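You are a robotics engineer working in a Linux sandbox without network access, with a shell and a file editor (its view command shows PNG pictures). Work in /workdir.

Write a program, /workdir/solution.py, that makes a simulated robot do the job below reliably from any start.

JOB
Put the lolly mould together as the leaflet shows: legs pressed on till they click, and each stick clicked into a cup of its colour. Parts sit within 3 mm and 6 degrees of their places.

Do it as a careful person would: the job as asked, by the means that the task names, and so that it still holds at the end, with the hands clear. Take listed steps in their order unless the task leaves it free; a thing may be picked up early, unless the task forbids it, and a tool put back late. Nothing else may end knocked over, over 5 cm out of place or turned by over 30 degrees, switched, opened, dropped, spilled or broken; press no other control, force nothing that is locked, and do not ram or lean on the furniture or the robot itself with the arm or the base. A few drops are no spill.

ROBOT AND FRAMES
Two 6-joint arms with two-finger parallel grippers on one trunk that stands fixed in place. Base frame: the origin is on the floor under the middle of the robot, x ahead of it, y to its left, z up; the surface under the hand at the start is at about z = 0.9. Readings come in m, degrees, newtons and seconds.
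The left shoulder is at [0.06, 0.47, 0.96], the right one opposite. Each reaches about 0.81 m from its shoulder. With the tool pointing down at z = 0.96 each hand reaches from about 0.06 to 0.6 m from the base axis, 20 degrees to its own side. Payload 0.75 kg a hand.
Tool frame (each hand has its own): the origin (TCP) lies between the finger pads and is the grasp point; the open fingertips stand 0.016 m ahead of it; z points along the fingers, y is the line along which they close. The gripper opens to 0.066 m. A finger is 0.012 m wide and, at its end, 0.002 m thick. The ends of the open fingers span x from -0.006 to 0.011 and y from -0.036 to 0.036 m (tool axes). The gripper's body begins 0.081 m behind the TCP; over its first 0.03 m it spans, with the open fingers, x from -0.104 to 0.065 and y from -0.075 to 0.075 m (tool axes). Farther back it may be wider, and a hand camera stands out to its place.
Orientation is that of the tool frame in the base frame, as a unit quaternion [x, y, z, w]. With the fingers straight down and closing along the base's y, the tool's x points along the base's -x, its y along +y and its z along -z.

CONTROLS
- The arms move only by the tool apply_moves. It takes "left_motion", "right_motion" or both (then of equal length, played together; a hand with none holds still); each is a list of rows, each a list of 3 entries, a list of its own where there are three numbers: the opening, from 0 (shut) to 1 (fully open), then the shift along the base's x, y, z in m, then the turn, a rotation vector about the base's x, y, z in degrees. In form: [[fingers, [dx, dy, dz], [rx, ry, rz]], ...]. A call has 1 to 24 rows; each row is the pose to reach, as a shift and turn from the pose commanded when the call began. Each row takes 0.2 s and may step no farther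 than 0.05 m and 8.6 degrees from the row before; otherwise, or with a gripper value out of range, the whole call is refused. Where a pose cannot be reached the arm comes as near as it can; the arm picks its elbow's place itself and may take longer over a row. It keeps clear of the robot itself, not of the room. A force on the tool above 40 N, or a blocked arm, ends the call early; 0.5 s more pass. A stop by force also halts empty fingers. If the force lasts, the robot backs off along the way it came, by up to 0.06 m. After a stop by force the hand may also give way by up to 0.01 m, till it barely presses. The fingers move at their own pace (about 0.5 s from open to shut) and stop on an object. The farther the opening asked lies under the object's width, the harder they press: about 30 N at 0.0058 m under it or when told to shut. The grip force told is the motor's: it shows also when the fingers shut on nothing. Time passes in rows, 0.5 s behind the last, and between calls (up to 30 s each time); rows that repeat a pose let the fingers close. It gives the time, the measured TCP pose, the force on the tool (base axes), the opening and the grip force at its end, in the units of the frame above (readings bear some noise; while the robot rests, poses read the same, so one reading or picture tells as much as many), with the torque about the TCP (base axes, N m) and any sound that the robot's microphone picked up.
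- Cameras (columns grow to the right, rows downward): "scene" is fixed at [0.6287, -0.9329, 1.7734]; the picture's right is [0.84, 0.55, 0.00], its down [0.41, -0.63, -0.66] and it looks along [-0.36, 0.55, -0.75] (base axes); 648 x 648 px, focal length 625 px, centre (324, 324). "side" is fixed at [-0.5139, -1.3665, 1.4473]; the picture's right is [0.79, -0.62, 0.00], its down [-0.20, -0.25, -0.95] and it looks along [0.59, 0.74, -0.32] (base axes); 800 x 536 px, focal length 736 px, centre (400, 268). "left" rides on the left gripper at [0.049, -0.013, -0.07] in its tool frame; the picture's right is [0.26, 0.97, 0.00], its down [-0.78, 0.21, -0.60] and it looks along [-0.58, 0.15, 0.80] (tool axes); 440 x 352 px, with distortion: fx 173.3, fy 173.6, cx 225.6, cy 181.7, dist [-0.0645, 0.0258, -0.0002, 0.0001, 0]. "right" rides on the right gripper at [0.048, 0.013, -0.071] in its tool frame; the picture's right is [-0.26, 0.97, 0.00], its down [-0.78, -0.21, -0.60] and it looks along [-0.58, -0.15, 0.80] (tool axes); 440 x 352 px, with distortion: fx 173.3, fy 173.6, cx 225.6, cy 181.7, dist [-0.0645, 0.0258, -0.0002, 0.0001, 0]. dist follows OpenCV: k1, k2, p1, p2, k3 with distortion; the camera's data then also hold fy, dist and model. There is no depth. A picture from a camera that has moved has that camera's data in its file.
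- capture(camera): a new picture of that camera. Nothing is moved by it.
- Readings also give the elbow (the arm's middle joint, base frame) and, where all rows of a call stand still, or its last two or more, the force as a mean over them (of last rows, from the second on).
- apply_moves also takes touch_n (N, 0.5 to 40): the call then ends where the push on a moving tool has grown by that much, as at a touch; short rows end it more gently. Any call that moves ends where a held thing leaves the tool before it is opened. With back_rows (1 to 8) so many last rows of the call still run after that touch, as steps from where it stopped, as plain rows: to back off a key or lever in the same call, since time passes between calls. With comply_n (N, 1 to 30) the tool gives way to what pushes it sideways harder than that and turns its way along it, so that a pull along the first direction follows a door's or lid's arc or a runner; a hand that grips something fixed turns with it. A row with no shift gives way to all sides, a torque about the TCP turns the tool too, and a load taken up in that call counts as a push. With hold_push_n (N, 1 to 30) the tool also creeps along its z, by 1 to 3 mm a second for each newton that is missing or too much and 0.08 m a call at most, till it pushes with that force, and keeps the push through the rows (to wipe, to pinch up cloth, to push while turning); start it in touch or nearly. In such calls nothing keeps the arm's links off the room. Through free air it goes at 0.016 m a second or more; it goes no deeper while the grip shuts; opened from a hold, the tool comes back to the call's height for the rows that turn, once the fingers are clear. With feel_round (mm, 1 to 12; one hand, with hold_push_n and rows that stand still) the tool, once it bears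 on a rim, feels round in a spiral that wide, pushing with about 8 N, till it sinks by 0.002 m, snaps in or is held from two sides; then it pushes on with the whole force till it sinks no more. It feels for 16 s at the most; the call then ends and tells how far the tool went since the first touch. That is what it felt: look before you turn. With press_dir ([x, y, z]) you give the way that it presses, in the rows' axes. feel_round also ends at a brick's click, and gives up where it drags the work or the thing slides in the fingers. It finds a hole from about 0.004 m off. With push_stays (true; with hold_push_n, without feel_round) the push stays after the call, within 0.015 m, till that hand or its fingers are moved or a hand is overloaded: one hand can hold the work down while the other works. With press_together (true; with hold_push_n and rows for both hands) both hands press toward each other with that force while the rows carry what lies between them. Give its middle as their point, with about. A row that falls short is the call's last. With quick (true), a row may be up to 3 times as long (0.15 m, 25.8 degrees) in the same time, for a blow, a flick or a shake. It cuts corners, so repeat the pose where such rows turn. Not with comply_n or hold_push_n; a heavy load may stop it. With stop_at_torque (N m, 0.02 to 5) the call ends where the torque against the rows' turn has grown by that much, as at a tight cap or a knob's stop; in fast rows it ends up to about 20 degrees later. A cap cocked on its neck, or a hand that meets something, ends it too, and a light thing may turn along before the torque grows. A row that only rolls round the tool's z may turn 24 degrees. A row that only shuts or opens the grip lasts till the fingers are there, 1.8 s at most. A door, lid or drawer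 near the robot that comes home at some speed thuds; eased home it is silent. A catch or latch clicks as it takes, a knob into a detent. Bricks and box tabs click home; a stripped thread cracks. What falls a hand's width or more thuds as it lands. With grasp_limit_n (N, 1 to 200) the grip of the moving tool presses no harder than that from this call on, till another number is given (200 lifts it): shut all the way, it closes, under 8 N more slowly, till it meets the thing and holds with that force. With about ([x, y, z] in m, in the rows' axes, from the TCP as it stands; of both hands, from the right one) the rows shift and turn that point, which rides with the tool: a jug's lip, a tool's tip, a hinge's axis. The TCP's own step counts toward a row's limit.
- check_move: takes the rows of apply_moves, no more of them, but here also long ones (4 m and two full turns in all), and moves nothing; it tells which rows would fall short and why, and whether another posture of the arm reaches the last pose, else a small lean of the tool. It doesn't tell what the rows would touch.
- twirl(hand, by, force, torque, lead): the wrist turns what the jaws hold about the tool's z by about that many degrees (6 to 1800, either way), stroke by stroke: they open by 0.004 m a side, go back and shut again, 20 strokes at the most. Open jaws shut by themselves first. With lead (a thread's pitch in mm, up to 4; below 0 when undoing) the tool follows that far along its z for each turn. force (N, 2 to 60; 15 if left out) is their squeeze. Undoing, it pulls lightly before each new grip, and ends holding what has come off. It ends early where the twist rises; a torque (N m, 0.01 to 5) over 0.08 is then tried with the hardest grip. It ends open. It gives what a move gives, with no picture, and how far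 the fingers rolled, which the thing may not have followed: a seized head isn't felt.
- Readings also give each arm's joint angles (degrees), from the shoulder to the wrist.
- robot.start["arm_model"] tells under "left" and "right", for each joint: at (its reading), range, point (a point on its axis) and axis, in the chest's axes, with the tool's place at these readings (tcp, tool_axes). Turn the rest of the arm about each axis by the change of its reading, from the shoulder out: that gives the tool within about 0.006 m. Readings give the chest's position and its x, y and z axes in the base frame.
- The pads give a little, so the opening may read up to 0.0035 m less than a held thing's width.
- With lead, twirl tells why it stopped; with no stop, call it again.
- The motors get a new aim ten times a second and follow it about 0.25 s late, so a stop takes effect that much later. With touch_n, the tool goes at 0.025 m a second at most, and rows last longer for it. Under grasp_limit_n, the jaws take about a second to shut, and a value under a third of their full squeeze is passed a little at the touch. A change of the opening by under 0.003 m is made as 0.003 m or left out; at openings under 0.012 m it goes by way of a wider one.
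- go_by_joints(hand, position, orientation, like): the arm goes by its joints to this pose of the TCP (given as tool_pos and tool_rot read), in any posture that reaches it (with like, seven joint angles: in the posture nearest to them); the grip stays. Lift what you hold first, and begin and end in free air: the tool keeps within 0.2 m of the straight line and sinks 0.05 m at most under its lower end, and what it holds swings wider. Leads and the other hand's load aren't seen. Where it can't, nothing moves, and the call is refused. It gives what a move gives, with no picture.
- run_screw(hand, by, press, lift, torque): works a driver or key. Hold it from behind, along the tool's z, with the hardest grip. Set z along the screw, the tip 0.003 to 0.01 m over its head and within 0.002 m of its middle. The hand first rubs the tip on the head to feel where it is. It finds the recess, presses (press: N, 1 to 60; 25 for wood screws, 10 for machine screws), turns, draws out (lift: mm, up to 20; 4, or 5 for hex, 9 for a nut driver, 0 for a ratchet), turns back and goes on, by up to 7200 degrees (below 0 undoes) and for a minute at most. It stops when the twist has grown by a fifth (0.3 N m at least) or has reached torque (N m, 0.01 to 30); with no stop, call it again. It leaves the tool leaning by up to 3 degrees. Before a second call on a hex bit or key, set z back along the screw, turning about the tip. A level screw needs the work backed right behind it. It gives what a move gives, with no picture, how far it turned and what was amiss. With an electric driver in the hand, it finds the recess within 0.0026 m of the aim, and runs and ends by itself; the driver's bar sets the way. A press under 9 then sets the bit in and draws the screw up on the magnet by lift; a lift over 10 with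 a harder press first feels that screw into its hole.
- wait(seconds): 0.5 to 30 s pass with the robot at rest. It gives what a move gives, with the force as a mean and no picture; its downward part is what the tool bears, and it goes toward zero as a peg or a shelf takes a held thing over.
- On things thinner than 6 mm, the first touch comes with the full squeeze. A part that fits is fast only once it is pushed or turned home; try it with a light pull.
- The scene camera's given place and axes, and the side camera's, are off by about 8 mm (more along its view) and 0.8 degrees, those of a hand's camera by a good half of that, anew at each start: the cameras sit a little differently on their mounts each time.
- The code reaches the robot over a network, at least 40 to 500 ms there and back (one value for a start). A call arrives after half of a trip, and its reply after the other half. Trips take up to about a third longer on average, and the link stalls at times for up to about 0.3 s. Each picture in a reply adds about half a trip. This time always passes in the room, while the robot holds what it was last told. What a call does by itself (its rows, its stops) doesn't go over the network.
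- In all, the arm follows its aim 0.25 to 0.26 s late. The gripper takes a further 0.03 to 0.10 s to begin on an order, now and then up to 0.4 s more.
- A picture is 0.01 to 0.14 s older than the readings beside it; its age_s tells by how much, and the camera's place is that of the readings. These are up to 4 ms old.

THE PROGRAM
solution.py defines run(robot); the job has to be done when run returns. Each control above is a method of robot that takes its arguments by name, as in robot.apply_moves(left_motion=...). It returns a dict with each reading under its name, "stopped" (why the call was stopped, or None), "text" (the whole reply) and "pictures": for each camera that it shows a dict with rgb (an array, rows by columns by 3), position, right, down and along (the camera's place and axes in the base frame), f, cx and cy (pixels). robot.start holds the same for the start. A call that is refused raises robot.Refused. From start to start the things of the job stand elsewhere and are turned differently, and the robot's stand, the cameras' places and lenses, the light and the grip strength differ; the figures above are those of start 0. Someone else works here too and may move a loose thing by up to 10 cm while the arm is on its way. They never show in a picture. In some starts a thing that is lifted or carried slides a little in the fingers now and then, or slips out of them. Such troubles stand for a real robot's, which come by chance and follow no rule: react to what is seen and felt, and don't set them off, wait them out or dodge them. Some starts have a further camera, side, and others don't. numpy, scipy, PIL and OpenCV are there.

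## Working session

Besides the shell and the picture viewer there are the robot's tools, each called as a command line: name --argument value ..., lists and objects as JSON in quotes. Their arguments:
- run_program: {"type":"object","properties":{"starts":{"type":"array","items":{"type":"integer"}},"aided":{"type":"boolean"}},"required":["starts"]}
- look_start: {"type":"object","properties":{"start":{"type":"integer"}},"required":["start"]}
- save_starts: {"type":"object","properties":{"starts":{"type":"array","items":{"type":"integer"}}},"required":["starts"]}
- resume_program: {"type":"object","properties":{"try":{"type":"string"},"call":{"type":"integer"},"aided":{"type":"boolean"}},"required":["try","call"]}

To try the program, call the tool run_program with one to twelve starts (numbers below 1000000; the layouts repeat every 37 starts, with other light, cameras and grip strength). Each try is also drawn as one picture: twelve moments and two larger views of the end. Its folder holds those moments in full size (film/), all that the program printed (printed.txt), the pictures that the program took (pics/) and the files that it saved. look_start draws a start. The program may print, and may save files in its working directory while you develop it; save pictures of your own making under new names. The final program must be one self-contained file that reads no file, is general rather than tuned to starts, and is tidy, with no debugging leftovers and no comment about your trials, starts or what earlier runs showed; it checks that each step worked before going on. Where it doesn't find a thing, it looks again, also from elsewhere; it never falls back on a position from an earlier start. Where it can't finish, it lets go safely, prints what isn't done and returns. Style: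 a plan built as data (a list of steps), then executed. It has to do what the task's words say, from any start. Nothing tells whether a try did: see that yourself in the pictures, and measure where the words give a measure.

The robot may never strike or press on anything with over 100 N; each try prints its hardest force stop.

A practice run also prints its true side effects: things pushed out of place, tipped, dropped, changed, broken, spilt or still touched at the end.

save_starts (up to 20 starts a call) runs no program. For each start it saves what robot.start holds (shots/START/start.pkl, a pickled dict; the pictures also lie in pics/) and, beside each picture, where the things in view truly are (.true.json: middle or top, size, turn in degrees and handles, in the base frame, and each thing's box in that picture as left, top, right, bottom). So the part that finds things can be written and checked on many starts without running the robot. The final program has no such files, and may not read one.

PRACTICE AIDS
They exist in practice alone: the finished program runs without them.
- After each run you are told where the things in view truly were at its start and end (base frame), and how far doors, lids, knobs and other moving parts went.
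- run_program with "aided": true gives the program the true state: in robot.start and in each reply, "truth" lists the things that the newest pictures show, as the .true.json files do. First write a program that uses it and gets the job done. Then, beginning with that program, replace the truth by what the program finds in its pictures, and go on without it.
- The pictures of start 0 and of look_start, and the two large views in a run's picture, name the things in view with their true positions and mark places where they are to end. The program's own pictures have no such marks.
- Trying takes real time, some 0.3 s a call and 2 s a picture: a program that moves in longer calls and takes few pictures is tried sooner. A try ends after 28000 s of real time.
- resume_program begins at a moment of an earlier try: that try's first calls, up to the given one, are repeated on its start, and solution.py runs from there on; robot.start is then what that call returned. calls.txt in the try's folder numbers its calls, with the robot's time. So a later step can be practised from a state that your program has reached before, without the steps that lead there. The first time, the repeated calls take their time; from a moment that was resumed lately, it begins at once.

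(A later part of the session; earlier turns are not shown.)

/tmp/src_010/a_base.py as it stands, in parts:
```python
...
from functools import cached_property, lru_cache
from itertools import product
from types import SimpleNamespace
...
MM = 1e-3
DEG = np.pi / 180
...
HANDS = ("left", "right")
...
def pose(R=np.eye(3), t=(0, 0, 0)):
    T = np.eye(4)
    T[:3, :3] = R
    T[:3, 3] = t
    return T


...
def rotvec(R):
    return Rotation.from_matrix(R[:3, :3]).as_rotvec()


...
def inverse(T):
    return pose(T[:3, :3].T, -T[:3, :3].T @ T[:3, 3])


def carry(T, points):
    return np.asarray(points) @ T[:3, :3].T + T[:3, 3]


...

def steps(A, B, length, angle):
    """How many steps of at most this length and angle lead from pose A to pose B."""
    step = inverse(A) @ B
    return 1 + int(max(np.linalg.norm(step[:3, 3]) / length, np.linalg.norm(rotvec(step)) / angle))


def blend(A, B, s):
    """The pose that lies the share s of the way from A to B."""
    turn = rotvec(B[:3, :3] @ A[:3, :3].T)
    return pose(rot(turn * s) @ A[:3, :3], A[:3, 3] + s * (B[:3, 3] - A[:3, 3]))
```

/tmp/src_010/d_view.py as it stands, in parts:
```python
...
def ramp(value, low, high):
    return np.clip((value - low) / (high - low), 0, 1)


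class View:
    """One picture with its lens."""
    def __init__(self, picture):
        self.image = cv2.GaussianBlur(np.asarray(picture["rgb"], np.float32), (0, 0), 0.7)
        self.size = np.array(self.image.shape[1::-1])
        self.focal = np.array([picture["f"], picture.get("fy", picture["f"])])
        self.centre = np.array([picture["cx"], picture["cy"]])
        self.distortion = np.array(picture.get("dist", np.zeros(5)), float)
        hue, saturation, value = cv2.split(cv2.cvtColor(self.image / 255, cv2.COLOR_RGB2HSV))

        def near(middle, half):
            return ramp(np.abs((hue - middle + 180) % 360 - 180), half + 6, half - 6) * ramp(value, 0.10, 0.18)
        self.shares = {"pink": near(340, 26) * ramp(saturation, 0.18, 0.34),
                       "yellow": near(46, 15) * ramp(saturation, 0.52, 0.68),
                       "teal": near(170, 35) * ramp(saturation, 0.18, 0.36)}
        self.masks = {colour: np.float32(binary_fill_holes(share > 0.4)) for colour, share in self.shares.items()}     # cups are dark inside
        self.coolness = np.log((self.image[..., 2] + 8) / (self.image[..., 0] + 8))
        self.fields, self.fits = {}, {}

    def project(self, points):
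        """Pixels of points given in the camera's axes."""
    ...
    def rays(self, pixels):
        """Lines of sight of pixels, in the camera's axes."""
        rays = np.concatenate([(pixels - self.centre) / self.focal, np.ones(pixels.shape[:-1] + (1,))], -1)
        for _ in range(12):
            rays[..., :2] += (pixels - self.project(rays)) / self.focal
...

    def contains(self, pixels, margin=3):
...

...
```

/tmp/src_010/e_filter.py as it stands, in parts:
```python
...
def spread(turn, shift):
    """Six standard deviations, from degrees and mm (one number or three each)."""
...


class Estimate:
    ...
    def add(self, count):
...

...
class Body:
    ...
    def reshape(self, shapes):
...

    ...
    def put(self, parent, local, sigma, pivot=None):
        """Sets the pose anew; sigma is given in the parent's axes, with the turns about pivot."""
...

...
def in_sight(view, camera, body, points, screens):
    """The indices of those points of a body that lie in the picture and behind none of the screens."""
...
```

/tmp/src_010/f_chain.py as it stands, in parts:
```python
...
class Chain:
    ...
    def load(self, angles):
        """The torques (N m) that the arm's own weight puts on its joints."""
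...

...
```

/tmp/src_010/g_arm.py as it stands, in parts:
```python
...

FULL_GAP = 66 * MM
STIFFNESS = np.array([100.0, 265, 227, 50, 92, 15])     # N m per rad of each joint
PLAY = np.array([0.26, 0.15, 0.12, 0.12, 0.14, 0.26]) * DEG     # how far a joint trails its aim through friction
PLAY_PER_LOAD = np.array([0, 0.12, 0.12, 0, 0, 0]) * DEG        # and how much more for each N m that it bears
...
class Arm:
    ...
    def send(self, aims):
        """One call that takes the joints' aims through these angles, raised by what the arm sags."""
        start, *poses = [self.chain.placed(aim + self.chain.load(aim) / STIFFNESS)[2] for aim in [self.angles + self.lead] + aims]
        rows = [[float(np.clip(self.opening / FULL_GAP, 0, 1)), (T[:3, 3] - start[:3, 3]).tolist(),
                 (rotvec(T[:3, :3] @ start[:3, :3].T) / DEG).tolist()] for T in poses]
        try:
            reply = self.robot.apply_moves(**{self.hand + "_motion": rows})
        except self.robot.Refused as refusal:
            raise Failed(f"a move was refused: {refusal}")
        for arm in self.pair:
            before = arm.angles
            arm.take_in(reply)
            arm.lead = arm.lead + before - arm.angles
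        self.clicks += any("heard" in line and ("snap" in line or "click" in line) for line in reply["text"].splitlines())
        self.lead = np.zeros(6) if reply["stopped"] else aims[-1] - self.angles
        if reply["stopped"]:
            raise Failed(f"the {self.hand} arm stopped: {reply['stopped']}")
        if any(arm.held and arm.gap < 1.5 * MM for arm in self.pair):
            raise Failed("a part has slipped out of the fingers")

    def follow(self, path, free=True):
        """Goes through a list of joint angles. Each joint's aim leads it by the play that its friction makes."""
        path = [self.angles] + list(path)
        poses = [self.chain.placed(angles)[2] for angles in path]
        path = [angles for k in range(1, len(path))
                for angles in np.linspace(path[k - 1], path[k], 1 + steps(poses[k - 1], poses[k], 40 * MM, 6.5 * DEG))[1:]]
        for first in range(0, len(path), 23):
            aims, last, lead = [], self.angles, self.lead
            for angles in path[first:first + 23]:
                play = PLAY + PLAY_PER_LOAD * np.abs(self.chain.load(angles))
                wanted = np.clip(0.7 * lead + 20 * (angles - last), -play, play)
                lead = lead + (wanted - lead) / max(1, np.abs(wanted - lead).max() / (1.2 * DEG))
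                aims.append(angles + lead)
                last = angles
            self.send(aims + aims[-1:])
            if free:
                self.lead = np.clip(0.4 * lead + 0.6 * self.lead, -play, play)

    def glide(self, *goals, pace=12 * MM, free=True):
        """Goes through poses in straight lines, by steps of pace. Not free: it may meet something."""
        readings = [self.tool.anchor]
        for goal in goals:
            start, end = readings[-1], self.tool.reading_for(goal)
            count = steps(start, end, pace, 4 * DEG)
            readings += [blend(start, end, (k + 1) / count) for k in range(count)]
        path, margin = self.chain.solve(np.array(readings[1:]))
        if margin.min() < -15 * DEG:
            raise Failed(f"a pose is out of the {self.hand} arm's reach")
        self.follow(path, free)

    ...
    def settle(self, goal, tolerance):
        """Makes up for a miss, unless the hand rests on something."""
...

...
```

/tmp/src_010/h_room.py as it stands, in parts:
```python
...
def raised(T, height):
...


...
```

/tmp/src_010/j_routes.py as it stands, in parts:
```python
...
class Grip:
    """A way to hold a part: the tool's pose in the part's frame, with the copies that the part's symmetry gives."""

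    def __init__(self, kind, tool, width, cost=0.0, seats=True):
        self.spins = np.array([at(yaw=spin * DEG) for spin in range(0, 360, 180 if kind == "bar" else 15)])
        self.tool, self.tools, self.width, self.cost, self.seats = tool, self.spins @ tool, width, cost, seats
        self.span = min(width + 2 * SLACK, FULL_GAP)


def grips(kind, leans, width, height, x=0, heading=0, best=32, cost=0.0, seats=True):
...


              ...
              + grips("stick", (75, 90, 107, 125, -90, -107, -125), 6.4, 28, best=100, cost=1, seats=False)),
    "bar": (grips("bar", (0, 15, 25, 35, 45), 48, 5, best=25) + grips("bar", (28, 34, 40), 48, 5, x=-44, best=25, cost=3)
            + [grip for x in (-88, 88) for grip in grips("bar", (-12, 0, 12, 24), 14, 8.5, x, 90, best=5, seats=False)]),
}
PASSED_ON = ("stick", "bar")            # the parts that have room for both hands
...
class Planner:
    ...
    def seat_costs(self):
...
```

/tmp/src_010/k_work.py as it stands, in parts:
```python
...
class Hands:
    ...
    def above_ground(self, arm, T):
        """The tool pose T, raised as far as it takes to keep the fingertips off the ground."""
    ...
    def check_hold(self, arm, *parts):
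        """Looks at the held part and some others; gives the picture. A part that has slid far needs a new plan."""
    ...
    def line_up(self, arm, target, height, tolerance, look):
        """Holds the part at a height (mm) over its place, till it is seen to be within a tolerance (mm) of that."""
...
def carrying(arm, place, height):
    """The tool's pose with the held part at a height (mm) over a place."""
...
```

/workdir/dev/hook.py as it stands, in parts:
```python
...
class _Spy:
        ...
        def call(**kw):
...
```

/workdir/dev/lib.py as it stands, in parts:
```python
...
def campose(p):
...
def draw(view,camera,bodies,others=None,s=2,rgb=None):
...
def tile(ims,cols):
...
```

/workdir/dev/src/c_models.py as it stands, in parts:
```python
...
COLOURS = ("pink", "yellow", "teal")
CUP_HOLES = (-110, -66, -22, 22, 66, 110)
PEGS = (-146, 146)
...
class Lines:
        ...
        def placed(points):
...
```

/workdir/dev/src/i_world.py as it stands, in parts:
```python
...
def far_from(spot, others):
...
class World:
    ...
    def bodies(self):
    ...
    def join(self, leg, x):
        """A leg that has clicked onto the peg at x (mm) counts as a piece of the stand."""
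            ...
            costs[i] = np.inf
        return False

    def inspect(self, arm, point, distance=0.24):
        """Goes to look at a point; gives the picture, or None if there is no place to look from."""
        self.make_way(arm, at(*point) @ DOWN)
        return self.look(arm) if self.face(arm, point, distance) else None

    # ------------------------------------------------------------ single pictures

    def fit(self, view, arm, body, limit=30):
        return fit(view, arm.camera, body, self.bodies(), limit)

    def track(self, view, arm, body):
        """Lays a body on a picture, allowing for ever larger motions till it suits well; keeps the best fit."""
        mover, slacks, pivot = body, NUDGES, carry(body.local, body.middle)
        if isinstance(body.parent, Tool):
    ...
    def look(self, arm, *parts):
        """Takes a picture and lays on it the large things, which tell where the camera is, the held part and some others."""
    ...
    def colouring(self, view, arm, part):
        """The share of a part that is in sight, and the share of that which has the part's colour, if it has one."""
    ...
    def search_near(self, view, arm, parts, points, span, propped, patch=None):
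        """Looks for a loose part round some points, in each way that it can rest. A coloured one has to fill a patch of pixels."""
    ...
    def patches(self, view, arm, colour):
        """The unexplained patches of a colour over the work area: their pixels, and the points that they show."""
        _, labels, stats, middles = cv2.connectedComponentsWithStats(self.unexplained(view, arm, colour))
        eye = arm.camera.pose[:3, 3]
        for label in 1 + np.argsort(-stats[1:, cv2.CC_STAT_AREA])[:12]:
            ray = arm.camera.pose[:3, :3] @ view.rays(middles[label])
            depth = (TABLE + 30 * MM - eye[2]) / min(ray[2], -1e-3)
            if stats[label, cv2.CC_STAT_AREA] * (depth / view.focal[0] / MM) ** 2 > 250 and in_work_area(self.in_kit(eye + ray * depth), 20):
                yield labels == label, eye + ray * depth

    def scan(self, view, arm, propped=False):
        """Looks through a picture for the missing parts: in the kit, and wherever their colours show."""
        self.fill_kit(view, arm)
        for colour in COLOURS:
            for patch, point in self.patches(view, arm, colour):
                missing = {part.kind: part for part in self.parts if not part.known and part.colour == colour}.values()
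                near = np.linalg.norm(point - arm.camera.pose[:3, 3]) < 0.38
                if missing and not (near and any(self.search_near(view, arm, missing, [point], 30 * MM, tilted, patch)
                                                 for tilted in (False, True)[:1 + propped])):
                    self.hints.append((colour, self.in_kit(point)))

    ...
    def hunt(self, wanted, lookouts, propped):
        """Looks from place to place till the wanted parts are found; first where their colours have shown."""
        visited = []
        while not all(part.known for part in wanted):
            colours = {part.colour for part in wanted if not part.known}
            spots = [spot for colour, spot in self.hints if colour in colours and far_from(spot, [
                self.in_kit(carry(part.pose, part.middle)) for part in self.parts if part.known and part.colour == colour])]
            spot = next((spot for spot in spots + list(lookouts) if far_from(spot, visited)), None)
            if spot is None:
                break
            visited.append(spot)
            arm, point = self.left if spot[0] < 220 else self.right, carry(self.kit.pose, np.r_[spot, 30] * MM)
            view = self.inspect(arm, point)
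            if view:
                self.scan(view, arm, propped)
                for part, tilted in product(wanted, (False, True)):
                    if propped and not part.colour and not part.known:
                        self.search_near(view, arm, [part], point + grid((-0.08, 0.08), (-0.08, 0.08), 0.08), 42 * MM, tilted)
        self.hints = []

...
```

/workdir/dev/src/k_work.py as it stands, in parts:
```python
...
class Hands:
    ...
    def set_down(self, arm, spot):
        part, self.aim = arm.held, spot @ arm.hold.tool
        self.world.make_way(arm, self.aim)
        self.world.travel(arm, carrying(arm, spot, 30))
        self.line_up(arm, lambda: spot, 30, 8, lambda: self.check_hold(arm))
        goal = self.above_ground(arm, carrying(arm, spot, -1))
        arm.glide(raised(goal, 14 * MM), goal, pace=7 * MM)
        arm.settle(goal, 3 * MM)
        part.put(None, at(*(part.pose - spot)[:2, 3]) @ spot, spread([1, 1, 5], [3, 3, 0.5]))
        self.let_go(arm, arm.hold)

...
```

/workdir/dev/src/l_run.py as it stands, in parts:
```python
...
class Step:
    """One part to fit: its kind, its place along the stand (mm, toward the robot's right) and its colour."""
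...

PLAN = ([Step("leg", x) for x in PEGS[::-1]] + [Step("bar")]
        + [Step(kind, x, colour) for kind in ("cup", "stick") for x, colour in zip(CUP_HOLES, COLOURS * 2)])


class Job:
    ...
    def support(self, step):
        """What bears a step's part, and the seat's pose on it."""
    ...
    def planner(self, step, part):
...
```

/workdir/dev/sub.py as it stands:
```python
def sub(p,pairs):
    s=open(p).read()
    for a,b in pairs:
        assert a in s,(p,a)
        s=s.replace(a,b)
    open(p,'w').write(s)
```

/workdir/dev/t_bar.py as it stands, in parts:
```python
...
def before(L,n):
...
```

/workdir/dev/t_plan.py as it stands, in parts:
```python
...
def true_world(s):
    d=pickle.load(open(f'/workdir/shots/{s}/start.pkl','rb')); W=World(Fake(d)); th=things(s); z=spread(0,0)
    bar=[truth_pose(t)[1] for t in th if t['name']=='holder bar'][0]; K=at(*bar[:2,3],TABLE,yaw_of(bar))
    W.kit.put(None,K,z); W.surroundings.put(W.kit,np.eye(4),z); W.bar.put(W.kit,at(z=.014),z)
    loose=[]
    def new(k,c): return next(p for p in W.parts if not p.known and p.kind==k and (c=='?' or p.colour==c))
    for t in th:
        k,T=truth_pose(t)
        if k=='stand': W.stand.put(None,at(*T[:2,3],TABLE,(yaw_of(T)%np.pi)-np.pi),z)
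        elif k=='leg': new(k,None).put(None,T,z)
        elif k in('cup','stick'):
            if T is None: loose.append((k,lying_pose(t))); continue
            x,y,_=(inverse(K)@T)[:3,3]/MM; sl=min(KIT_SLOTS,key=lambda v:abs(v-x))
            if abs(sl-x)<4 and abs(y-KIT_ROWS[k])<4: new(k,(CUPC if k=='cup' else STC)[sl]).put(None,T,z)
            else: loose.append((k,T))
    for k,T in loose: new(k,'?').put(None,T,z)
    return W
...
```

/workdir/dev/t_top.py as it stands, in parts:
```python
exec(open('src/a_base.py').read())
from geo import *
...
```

View /workdir/v/a.png

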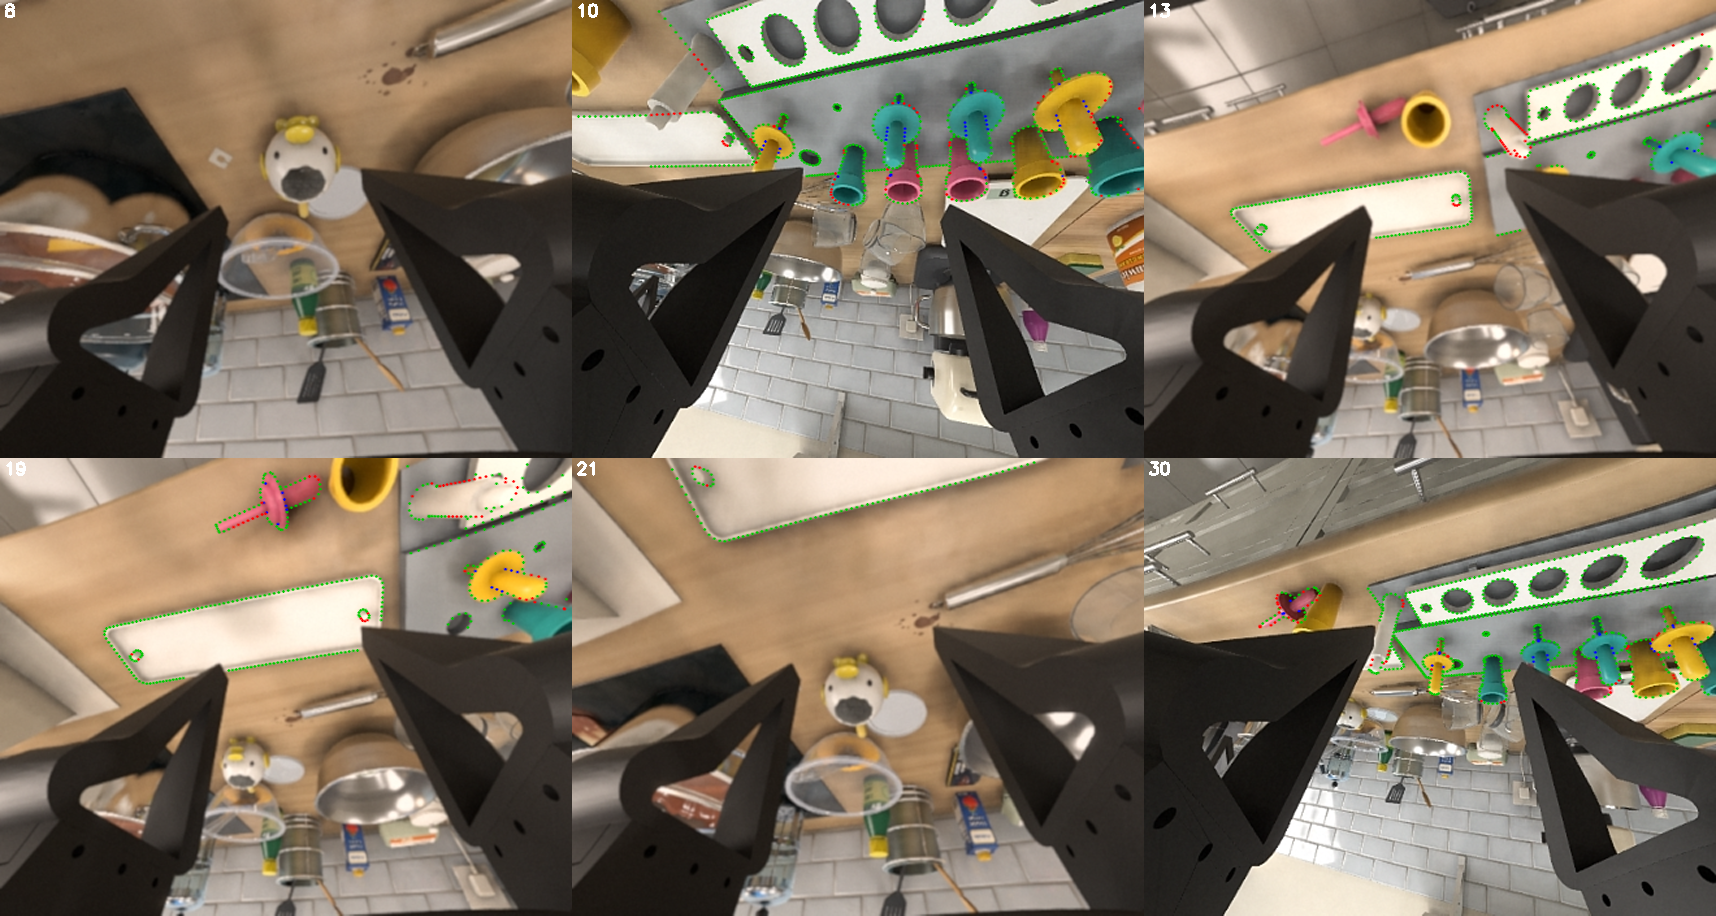

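```bash
cd /workdir/dev; cat > t_find.py <<'E'
from t_bar import *
import lib
L=load(sys.argv[1]); n=int(sys.argv[2])
job,rep=before(L,n); W=job.world; arm=W.arms[HANDS.index(call(L,n)['kw']['camera'])]
view=W.look(arm); f=W.fit
def spy(view,arm,body,limit=30):
    r=f(view,arm,body,limit)
    if body.kind in('cup','stick') and limit==8: print(body,'%.2f %d/%d s%.1f'%(r.score,r.hits,r.count,r.surprise),carry(body.pose,body.middle)/MM,body.pose[:3,2],np.round(W.colouring(view,arm,body),2).tolist())
    return r
W.fit=spy
W.scan(view,arm,len(sys.argv)>3)
print([str(p) for p in W.parts if not p.known])
s=4; im=draw(view,arm.camera,[b for b in W.bodies() if b.drawn and b.kind!='tool'],W.bodies(),s=s,rgb=rep['pictures'][arm.hand]['rgb'])
m=cv2.resize(np.dstack([view.shares['yellow']]*2+[view.masks['yellow']])*255,None,fx=s,fy=s).astype(np.uint8)
cv2.imwrite('/workdir/v/a.png',np.vstack([im[:600,:1400],m[:600,:1400]]))
E
python3 t_find.py 011_start80 13
```

```text
pink stick 0.87 59/71 s1.5 [+316.5 -256.5 +920.1] [-0.1 +0.9 -0.4] [1.0, 0.97]
pink stick 0.35 19/77 s0.7 [+316.6 -252.2 +920.8] [+0.2 -0.9 -0.3] [1.0, 0.76]
pink stick 0.71 42/64 s0.9 [+316.5 -253.0 +916.7] [-0.2 +0.9 +0.3] [1.0, 0.88]
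pink stick 0.71 42/64 s2.7 [+317.5 -252.7 +916.6] [-0.2 +0.9 +0.3] [1.0, 0.88]
pink stick 0.49 28/73 s1.6 [+314.9 -248.5 +917.0] [+0.2 -0.9 +0.3] [1.0, 0.77]
pink stick 0.33 23/77 s0.9 [+316.2 -228.1 +920.8] [-0.9 -0.2 -0.3] [1.0, 0.58]
pink stick 0.29 17/74 s0.4 [+311.1 -251.8 +917.0] [+1.0 +0.0 +0.3] [1.0, 0.64]
yellow cup 0.65 26/41 s0.8 [+316.3 -191.4 +939.0] [+0.0 +0.0 +1.0] [1.0, 1.0]
yellow cup 0.43 16/43 s0.8 [+328.2 -215.9 +914.5] [+0.5 +0.9 +0.1] [0.8, 0.84]
yellow cup 0.32 12/52 s0.3 [+313.0 -187.4 +914.5] [+0.9 -0.5 +0.1] [1.0, 0.67]
yellow cup 0.26 11/47 s0.4 [+341.9 -180.4 +914.5] [-0.3 -1.0 +0.1] [1.0, 0.66]
yellow cup 0.35 14/52 s1.1 [+312.4 -191.8 +914.5] [+1.0 -0.3 +0.1] [1.0, 0.68]
yellow cup 0.22 9/52 s0.7 [+317.0 -183.1 +914.5] [+0.7 -0.7 +0.1] [1.0, 0.62]
['yellow cup']
```

View /workdir/v/a.png

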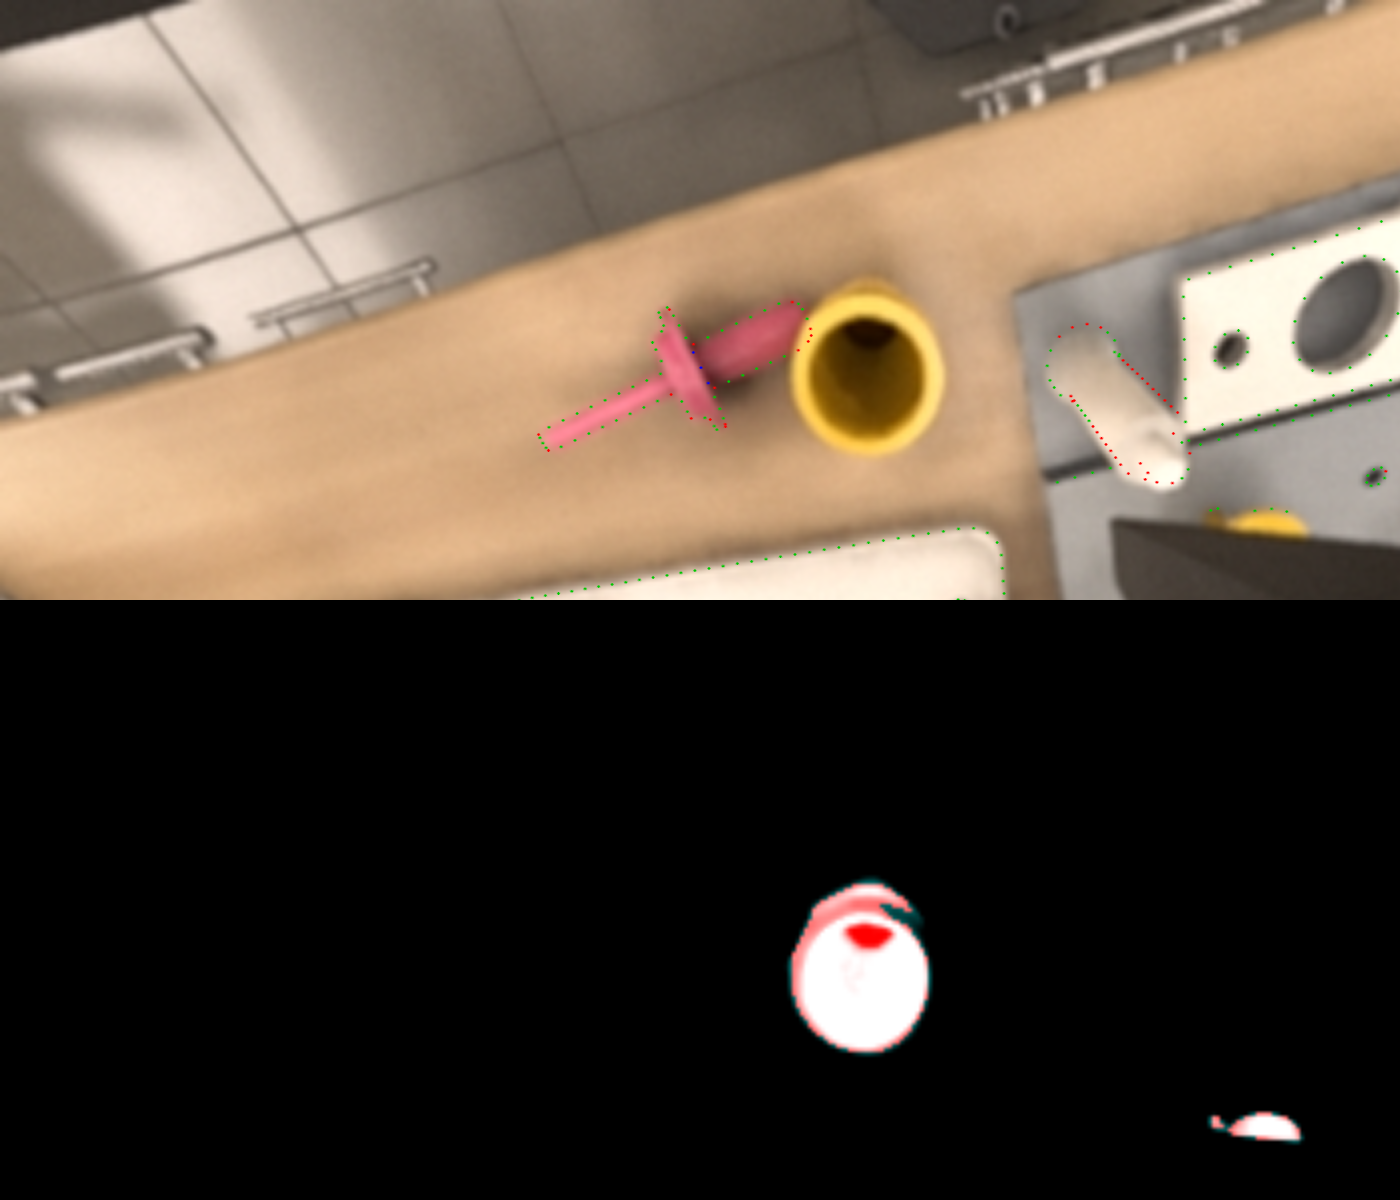

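```bash
cd /workdir/dev; cat > t_hue.py <<'E'
from show import *
tiles=[]
for r in sorted(glob.glob('/workdir/runs/0*/log.pkl'))[6:]:
    name=r.split('/')[-2]; L=load(name)
    for h in HANDS:
        P=[e['reply']['pictures'][h] for e in L if e['kind']=='capture' and e['kw']['camera']==h][:60:3]
        H=np.zeros((60,50))
        for p in P:
            hsv=cv2.cvtColor(cv2.GaussianBlur(np.float32(p['rgb'])[:200],(0,0),.7)/255,cv2.COLOR_RGB2HSV).reshape(-1,3); hsv=hsv[hsv[:,2]>.25]
            H+=np.histogram2d(hsv[:,0],hsv[:,1],(np.arange(10,71),np.linspace(0,1,51)))[0]
        im=cv2.applyColorMap(np.uint8(np.clip(np.log10(H+1)/4.3,0,1)*255).T[::-1].copy(),cv2.COLORMAP_TURBO); im=cv2.resize(im,(240,200),interpolation=cv2.INTER_NEAREST)
        for hue in (30,40,50): cv2.line(im,((hue-10)*4,0),((hue-10)*4,200),(255,255,255),1)
        for s in (.4,.6): cv2.line(im,(0,int(200-s*200)),(240,int(200-s*200)),(255,255,255),1)
        cv2.putText(im,name[:3]+name[9:]+h[0],(2,12),0,.45,(255,255,255),1); tiles.append(im)
cv2.imwrite('/workdir/v/a.png',tile(tiles,7))
E
python3 t_hue.py
```

```text
(no output)
```

View /workdir/v/a.png

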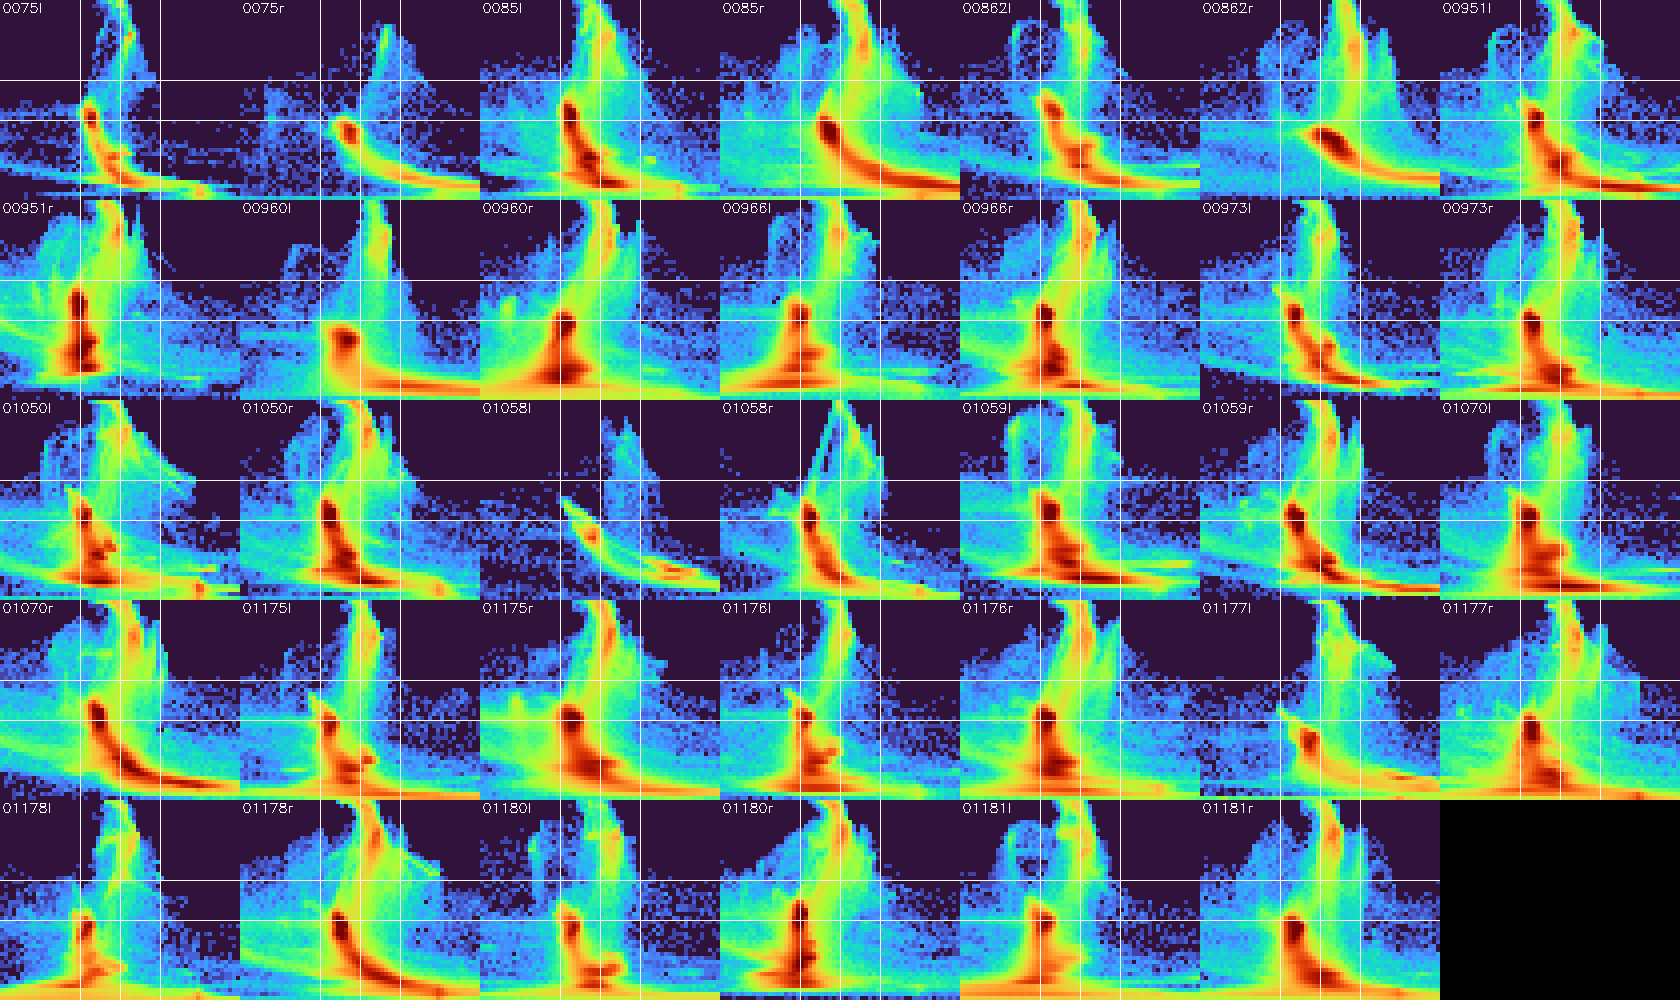

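```bash
cd /workdir/dev; rm -rf /tmp/src_011; cp -r src /tmp/src_011; cat lib.py | head -20; python3 - <<'E'
from sub import sub
sub('src/d_view.py',[('''near(46, 15) * ramp(saturation, 0.52, 0.68),''','''near(46, 15) * ramp(saturation + 0.13 * ramp(hue, 34, 42), 0.52, 0.68),''')])
sub('src/a_base.py',[('''def steps(A, B, length, angle):
    """How many steps of at most this length and angle lead from pose A to pose B."""
    step = inverse(A) @ B
    return 1 + int(max(np.linalg.norm(step[:3, 3]) / length, np.linalg.norm(rotvec(step)) / angle))
''','''def stride(A, B, length, angle):
    """The way from pose A to pose B, measured in steps of this length and angle."""
    step = inverse(A) @ B
    return max(np.linalg.norm(step[:3, 3]) / length, np.linalg.norm(rotvec(step)) / angle)
''')])
sub('src/g_arm.py',[('''1 + steps(poses[k - 1], poses[k], 40 * MM, 6.5 * DEG))''','''2 + int(stride(poses[k - 1], poses[k], 40 * MM, 6.5 * DEG)))'''),
('''count = steps(start, end, pace, 4 * DEG)''','''count = 1 + int(stride(start, end, pace, 4 * DEG))'''),
('''        start, *poses = [self.chain.placed(aim + self.chain.load(aim) / STIFFNESS)[2] for aim in [self.angles + self.lead] + aims]
''','''        poses = [self.chain.placed(aim + self.chain.load(aim) / STIFFNESS)[2] for aim in [self.angles + self.lead] + aims]
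        start, *poses = accumulate(poses, lambda A, B: blend(A, B, 1 / max(1, stride(A, B, *LONGEST_ROW))))
'''),
('''FULL_GAP = 66 * MM
''','''FULL_GAP = 66 * MM
LONGEST_ROW = 49 * MM, 8.4 * DEG
''')])
sub('src/a_base.py',[('from itertools import product','from itertools import accumulate, product')])
sub('src/j_routes.py',[('''    """A way to hold a part: the tool's pose in the part's frame, with the copies that the part's symmetry gives."""''','''    """A way to hold a part: the tool's pose in the part's frame, with its copies round a round part."""'''),
('''range(0, 360, 180 if kind == "bar" else 15)]''','''range(0, 360, 360 if kind == "bar" else 15)]'''),
('''    "bar": (grips("bar", (0, 15, 25, 35, 45), 48, 5, best=25) + grips("bar", (28, 34, 40), 48, 5, x=-44, best=25, cost=3)
            + [grip for x in (-88, 88) for grip in grips("bar", (-12, 0, 12, 24), 14, 8.5, x, 90, best=5, seats=False)]),
''','''    "bar": (grips("bar", (0, 15, 25, 35, 45), 48, 5, 0, 180, best=25) + grips("bar", (28, 34, 40), 48, 5, 44, 180, best=25, cost=3)
            + [grip for x, heading in product((-88, 88), (-90, 90))
               for grip in grips("bar", (-12, 0, 12, 24), 14, 8.5, x, heading, best=5, seats=False)]),
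''')])
sub('src/k_work.py',[('''        self.line_up(arm, lambda: spot, 30, 8, lambda: self.check_hold(arm))
        goal = self.above_ground(arm, carrying(arm, spot, -1))
        arm.glide(raised(goal, 14 * MM), goal, pace=7 * MM)
        arm.settle(goal, 3 * MM)
        part.put(''','''        for attempt in range(3):
            if attempt:
                arm.glide(carrying(arm, spot, 30))
            self.line_up(arm, lambda: spot, 30, 3, lambda: self.check_hold(arm))
            goal = self.above_ground(arm, carrying(arm, spot, -1))
            arm.glide(raised(goal, 14 * MM), goal, pace=7 * MM)
            arm.settle(goal, 3 * MM)
            if arm.tool.pose[2, 3] - goal[2, 3] < 8 * MM:
                break
        part.put(''')])
sub('src/i_world.py',[('''        """The unexplained patches of a colour over the work area: their pixels, and the points that they show."""''','''        """The unexplained patches of a colour over the work area: their pixels, and the points that they show."""'''),
('''    def scan(self, view, arm, propped=False):''','''    def in_full_view(self, view, arm, patch, point):
        """Whether a patch is near, and cut by neither the fingers nor the picture's border."""
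        rim = np.argwhere(cv2.dilate(np.uint8(patch), np.ones((7, 7))) > patch)[::5, ::-1]
        depth = carry(inverse(arm.camera.pose), point)[2]
        clear = in_sight(view, arm.camera, arm.camera, view.rays(rim) * depth, [arm.tool])
        return np.linalg.norm(point - arm.camera.pose[:3, 3]) < 0.38 and len(clear) > 0.93 * len(rim)

    def scan(self, view, arm, propped=False):'''),
('''                near = np.linalg.norm(point - arm.camera.pose[:3, 3]) < 0.38
                if missing and not (near and any(self.search_near(view, arm, missing, [point], 30 * MM, tilted, patch)
                                                 for tilted in (False, True)[:1 + propped])):
''','''                ways = (False, True)[:1 + propped] if self.in_full_view(view, arm, patch, point) else ()
                if missing and not any(self.search_near(view, arm, missing, [point], 30 * MM, tilted, patch) for tilted in ways):
'''),
('''            spot = next((spot for spot in spots + list(lookouts) if far_from(spot, visited)), None)''','''            spots += [spot + (60 if spot[0] < 160 else -60, 0) for spot in spots]
            spot = next((spot for spot in spots + list(lookouts) if far_from(spot, visited)), None)''')])
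E
python3 t_find.py 011_start80 13 | grep -E "cup|\[" | tail -7; cat t_survey.py t_loose.py
```

```text
import glob,pickle,json,os,time
_here=os.path.dirname(os.path.abspath(__file__))
for _f in sorted(glob.glob(_here+'/src/*.py')): exec(compile(open(_f).read(),_f,'exec'))
np.set_printoptions(precision=3, suppress=True, linewidth=200)
def campose(p):
    R=np.array([p['right'],p['down'],p['along']],float).T
    u,_,v=np.linalg.svd(R); return pose(u@v,p['position'])
def toolpose(st,h): return pose(Rotation.from_quat(st[h+'_tool_rot']).as_matrix(),st[h+'_tool_pos'])
def draw(view,camera,bodies,others=None,s=2,rgb=None):
    im=cv2.resize(np.ascontiguousarray((view.image if rgb is None else rgb)[...,::-1]).astype(np.uint8),None,fx=s,fy=s,interpolation=cv2.INTER_CUBIC)
    for b in bodies:
        o=Outline(view,camera,b,others or bodies)
        if o.count==0: continue
        off,cl,amid=view.find_edges(o.pixels,o.normals,o.looks,2)
        for p,f,c,a in zip(o.pixels,off,cl,amid):
            col=(0,200,0) if c>.25 and abs(f)<1 else (255,0,0) if a else (0,0,255)
            cv2.circle(im,tuple(np.rint(((p+.5)*s-.5)*8).astype(int)),6,col,-1,cv2.LINE_AA,3)
    return im
def tile(ims,cols):
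    ims=list(ims)+[ims[0]*0]*(-len(ims)%cols)
yellow cup 0.88 30/35 s1.3 [+317.5 -191.0 +940.6] [+0.0 +0.0 +1.0] [1.0, 1.0]
yellow cup 0.41 11/36 s1.3 [+333.4 -214.6 +914.5] [+0.3 +1.0 +0.1] [0.87, 0.78]
yellow cup 0.52 15/38 s1.7 [+341.6 -214.6 +914.5] [+0.0 +1.0 +0.1] [0.98, 0.68]
yellow cup 0.26 10/45 s0.3 [+347.4 -185.0 +914.5] [-0.5 -0.9 +0.1] [1.0, 0.67]
yellow cup 0.43 15/49 s1.0 [+348.1 -184.6 +914.5] [-1.0 -0.3 +0.1] [1.0, 0.69]
yellow cup 0.45 13/38 s0.7 [+328.6 -214.1 +914.5] [+0.5 +0.9 +0.1] [0.81, 0.84]
[]
"replays the survey pictures of runs through the present code"
from t_bar import *
import sys
def report(W,truth_all):
    out=[]
    for p in W.parts:
        if p.known and p.colour:
            mid=carry(p.pose,[0,0,H[p.kind]*MM/2]); ts=[t for t in truth_all if t['name']==NAME[p.kind]]
            t=min(ts,key=lambda t:np.linalg.norm(mid-t['centre'])); d=np.linalg.norm(mid-t['centre'])/MM
            if p.parent is None or d>12: out.append('%s%s %s d%.0f dt%.0f'%('KIT ' if p.parent else '',p,W.in_kit(mid).round(),d,angle_between(p.pose[:3,2],UP)/DEG-t['tilt']))
    return 'missing %s loose %s hints %s'%([str(p) for p in W.parts if not p.known],out,[(c[0],*s.round()) for c,s in W.hints])
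for run in sys.argv[1:]:
    L=load(run); job=Job(Fake(L[0]['reply'])); W=job.world; first=next(e['state']['n'] for e in L if e['kind']=='state' and e['tag']=='fetch')
    truth=[t for e in L if e.get('n',99)<=first and 'reply' in e for t in e['reply'].get('truth',[])]+L[0]['reply']['truth']
    for e in L:
        if e.get('n',0)>first: break
        if e['kind']=='apply_moves':
            for a in W.arms: a.take_in(e['reply'])
        if e['kind']=='capture':
            arm=W.arms[HANDS.index(e['kw']['camera'])]; arm.robot=SimpleNamespace(capture=lambda camera:e['reply']); W.inspect=lambda arm,*a: W.look(arm); t=time.time(); W.hints=[]
            if not W.kit.known: W.find_kit()
            elif not W.stand.known: W.scan(W.find_large(arm,W.stand,carry(W.kit.pose,[0.41,0.05,0]),TABLE),arm)
            else: W.scan(W.look(arm),arm)
            print(run,e['n'],'%.0fs'%(time.time()-t),report(W,truth).replace('np.float64','').replace("'",''),flush=True)
"scans all kinds of pictures of runs with the loose parts forgotten and phantom parts missing"
from t_bar import *
import sys
for run in sys.argv[1:]:
    L=load(run); scans={e['state']['n'] for e in L if e['kind']=='state' and e['tag'].startswith('scan')}
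    caps=[e for e in L if e['kind']=='capture']; good=0; t0=time.time()
    for k,e in enumerate(caps):
        if e['n'] not in scans and k%5: continue
        W=job_at(L,e['n']).world; arm=W.arms[HANDS.index(e['kw']['camera'])]; view=View(e['reply']['pictures'][arm.hand])
        if not W.kit.known: continue
        for p in W.parts:
            if p.colour and p.parent is None: p.known=False
        W.parts+=[Body(W.estimate,k,part_shapes(k,c),c) for k in('cup','stick') for c in COLOURS]; old={p for p in W.parts if p.known}
        W.scan(view,arm,True)
        for p in W.parts:
            if p.known and p not in old and p.colour:
                mid=carry(p.pose,[0,0,H[p.kind]*MM/2]); ts=[t for t in e['reply']['truth'] if t['name']==NAME[p.kind]]
                t=min(ts,key=lambda t:np.linalg.norm(mid-t['centre']),default=None); d=np.linalg.norm(mid-t['centre'])/MM if t else 999; dt=angle_between(p.pose[:3,2],UP)/DEG-t['tilt'] if t else 0
                if d<13 and abs(dt)<15: good+=1
                else: print(run,e['n'],'KIT' if p.parent else '',p,'d %.0f dt %.0f'%(d,dt),W.in_kit(mid).round(),'dist %.0f v%.2f f%.2f'%(np.linalg.norm(mid-arm.camera.pose[:3,3])/MM,*W.colouring(view,arm,p)),flush=True)
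    print(run,'good',good,'%.0fs'%(time.time()-t0),flush=True)
```

```bash
cd /workdir/dev; cat > t_order.py <<'E'
from t_plan import *
np.set_printoptions(precision=1,suppress=True,linewidth=220)
for s in map(int,sys.argv[1:]):
    out=[]
    for order in (1,-1):
        W=true_world(s); job=Job.__new__(Job); job.world=W; job.done={}; costs=[]
        plan=PLAN[:3]+sorted(PLAN[3:9],key=lambda st:st.x*order)+sorted(PLAN[9:],key=lambda st:st.x*order)
        for step in plan:
            part=next(p for p in W.parts if p not in W.seated and p.kind==step.kind and (p.colour==step.colour))
            part.known=True
            if step.colour or order==1 and step.kind=='bar': costs.append(min(job.planner(step,part).seat_costs.values(),default=99))
            sup,local=job.support(step); part.put(sup,local,spread(0,0)); job.done[step.kind,step.x]=part
            W.join(part,step.x) if step.kind=='leg' else W.seated.add(part)
        out.append(np.array(costs))
    print(s,'bar %.1f'%out[0][0],'L>R',out[0][1:],'R>L',out[1][::1],flush=True)
E
(python3 t_order.py 0 3 7 23 25 > /tmp/o1 & python3 t_order.py 31 32 33 13 26 > /tmp/o2; wait); cat /tmp/o1 /tmp/o2
```

```text
0 bar 0.5 L>R [3.3 3.3 3.4 3.5 3.5 4.1 0.2 0.2 0.2 0.1 0.1 0.2] R>L [3.3 3.7 3.6 3.6 3.5 3.5 0.2 0.1 0.2 0.4 0.4 0.4]
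3 bar 0.3 L>R [3.3 3.3 3.3 3.3 3.3 4.3 0.2 0.3 0.2 0.2 0.1 0.1] R>L [3.4 3.5 3.5 3.4 3.4 3.4 0.1 0.4 0.4 0.3 0.3 0.3]
7 bar 0.4 L>R [3.3 3.3 3.3 3.3 3.4 4.2 0.2 0.2 0.2 0.2 0.1 0.2] R>L [3.5 3.5 3.5 3.4 3.4 3.4 0.2 0.3 0.3 0.4 0.3 0.3]
23 bar 0.6 L>R [3.3 3.4 3.4 3.5 3.5 3.6 0.2 0.2 0.2 0.1 0.1 0.2] R>L [3.3 3.7 3.6 3.6 3.5 3.5 0.2 0.1 0.1 0.3 0.3 0.4]
25 bar 0.7 L>R [3.4 3.4 3.5 3.5 3.6 3.7 0.2 0.2 0.2 0.1 0.1 0.2] R>L [3.3 3.8 3.7 3.6 3.6 3.5 0.2 0.1 0.1 0.3 0.3 0.4]
31 bar 0.6 L>R [3.4 3.4 3.5 3.5 4.1 4.7 0.2 0.2 0.2 0.1 0.2 0.4] R>L [4.1 3.9 3.7 3.6 3.6 3.5 0.4 0.2 0.1 0.2 0.3 0.4]
32 bar 3.9 L>R [3.6 3.7 3.4 3.4 3.4 4.9 2.  0.7 0.7 0.1 0.1 0.1] R>L [3.3 3.6 3.6 3.5 4.  4.3 0.1 0.1 0.1 1.2 1.  2.6]
33 bar 0.6 L>R [3.3 3.4 3.4 3.5 3.5 4.1 0.2 0.2 0.2 0.1 0.1 0.2] R>L [3.3 3.7 3.7 3.6 3.5 3.5 0.2 0.1 0.1 0.4 0.4 0.4]
13 bar 0.5 L>R [3.3 3.3 3.4 3.4 3.5 3.5 0.2 0.2 0.2 0.1 0.1 0.2] R>L [3.3 3.6 3.6 3.5 3.5 3.5 0.2 0.1 0.2 0.4 0.4 0.4]
26 bar 0.4 L>R [3.3 3.3 3.3 3.3 3.4 3.5 0.2 0.2 0.2 0.3 0.1 0.1] R>L [3.3 3.6 3.5 3.5 3.4 3.4 0.1 0.3 0.3 0.4 0.3 0.3]
```

```bash
cd /workdir/dev; python3 - <<'E'
from sub import sub
sub('src/l_run.py',[('''PLAN = ([Step("leg", x) for x in PEGS[::-1]] + [Step("bar")]
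        + [Step(kind, x, colour) for kind in ("cup", "stick") for x, colour in zip(CUP_HOLES, COLOURS * 2)])
''','''# The leaflet's steps. Its colours run from left to right; the work goes the other way.
PLAN = ([Step("leg", x) for x in PEGS[::-1]] + [Step("bar")]
        + [Step(kind, x, colour) for kind in ("cup", "stick") for x, colour in zip(CUP_HOLES[::-1], COLOURS[::-1] * 2)])
''')])
E
cat > t_leaf.py <<'E'
from t_plan import *
ims=[]
for s in range(37):
    d=pickle.load(open(f'/workdir/shots/{s}/start.pkl','rb')); W=true_world(s); best=None
    for c in ('side','scene','right'):
        if c not in d['pictures']: continue
        p=d['pictures'][c]; C=campose(p); v=View(p)
        if carry(inverse(W.kit.pose),C[:3,3])[1]>-.25: continue
        q=v.project(carry(inverse(C)@W.kit.pose,np.array([(630,130,270),(1070,130,270),(1070,-15,0),(630,-15,0)])*MM))
        if not v.contains(q[2:].mean(0)): continue
        a=cv2.contourArea(np.float32(q))
        if best is None or a>best[0]: best=(a,cv2.warpPerspective(np.uint8(p['rgb'])[...,::-1],cv2.getPerspectiveTransform(np.float32(q),np.float32([(0,0),(300,0),(300,200),(0,200)])),(300,200),flags=cv2.INTER_CUBIC))
    if best: cv2.putText(best[1],str(s),(2,14),0,.5,(0,0,255),2); ims.append(best[1])
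print(len(ims)); cv2.imwrite('/workdir/v/a.png',tile(ims,6))
E
python3 t_leaf.py
```

```text
20
```

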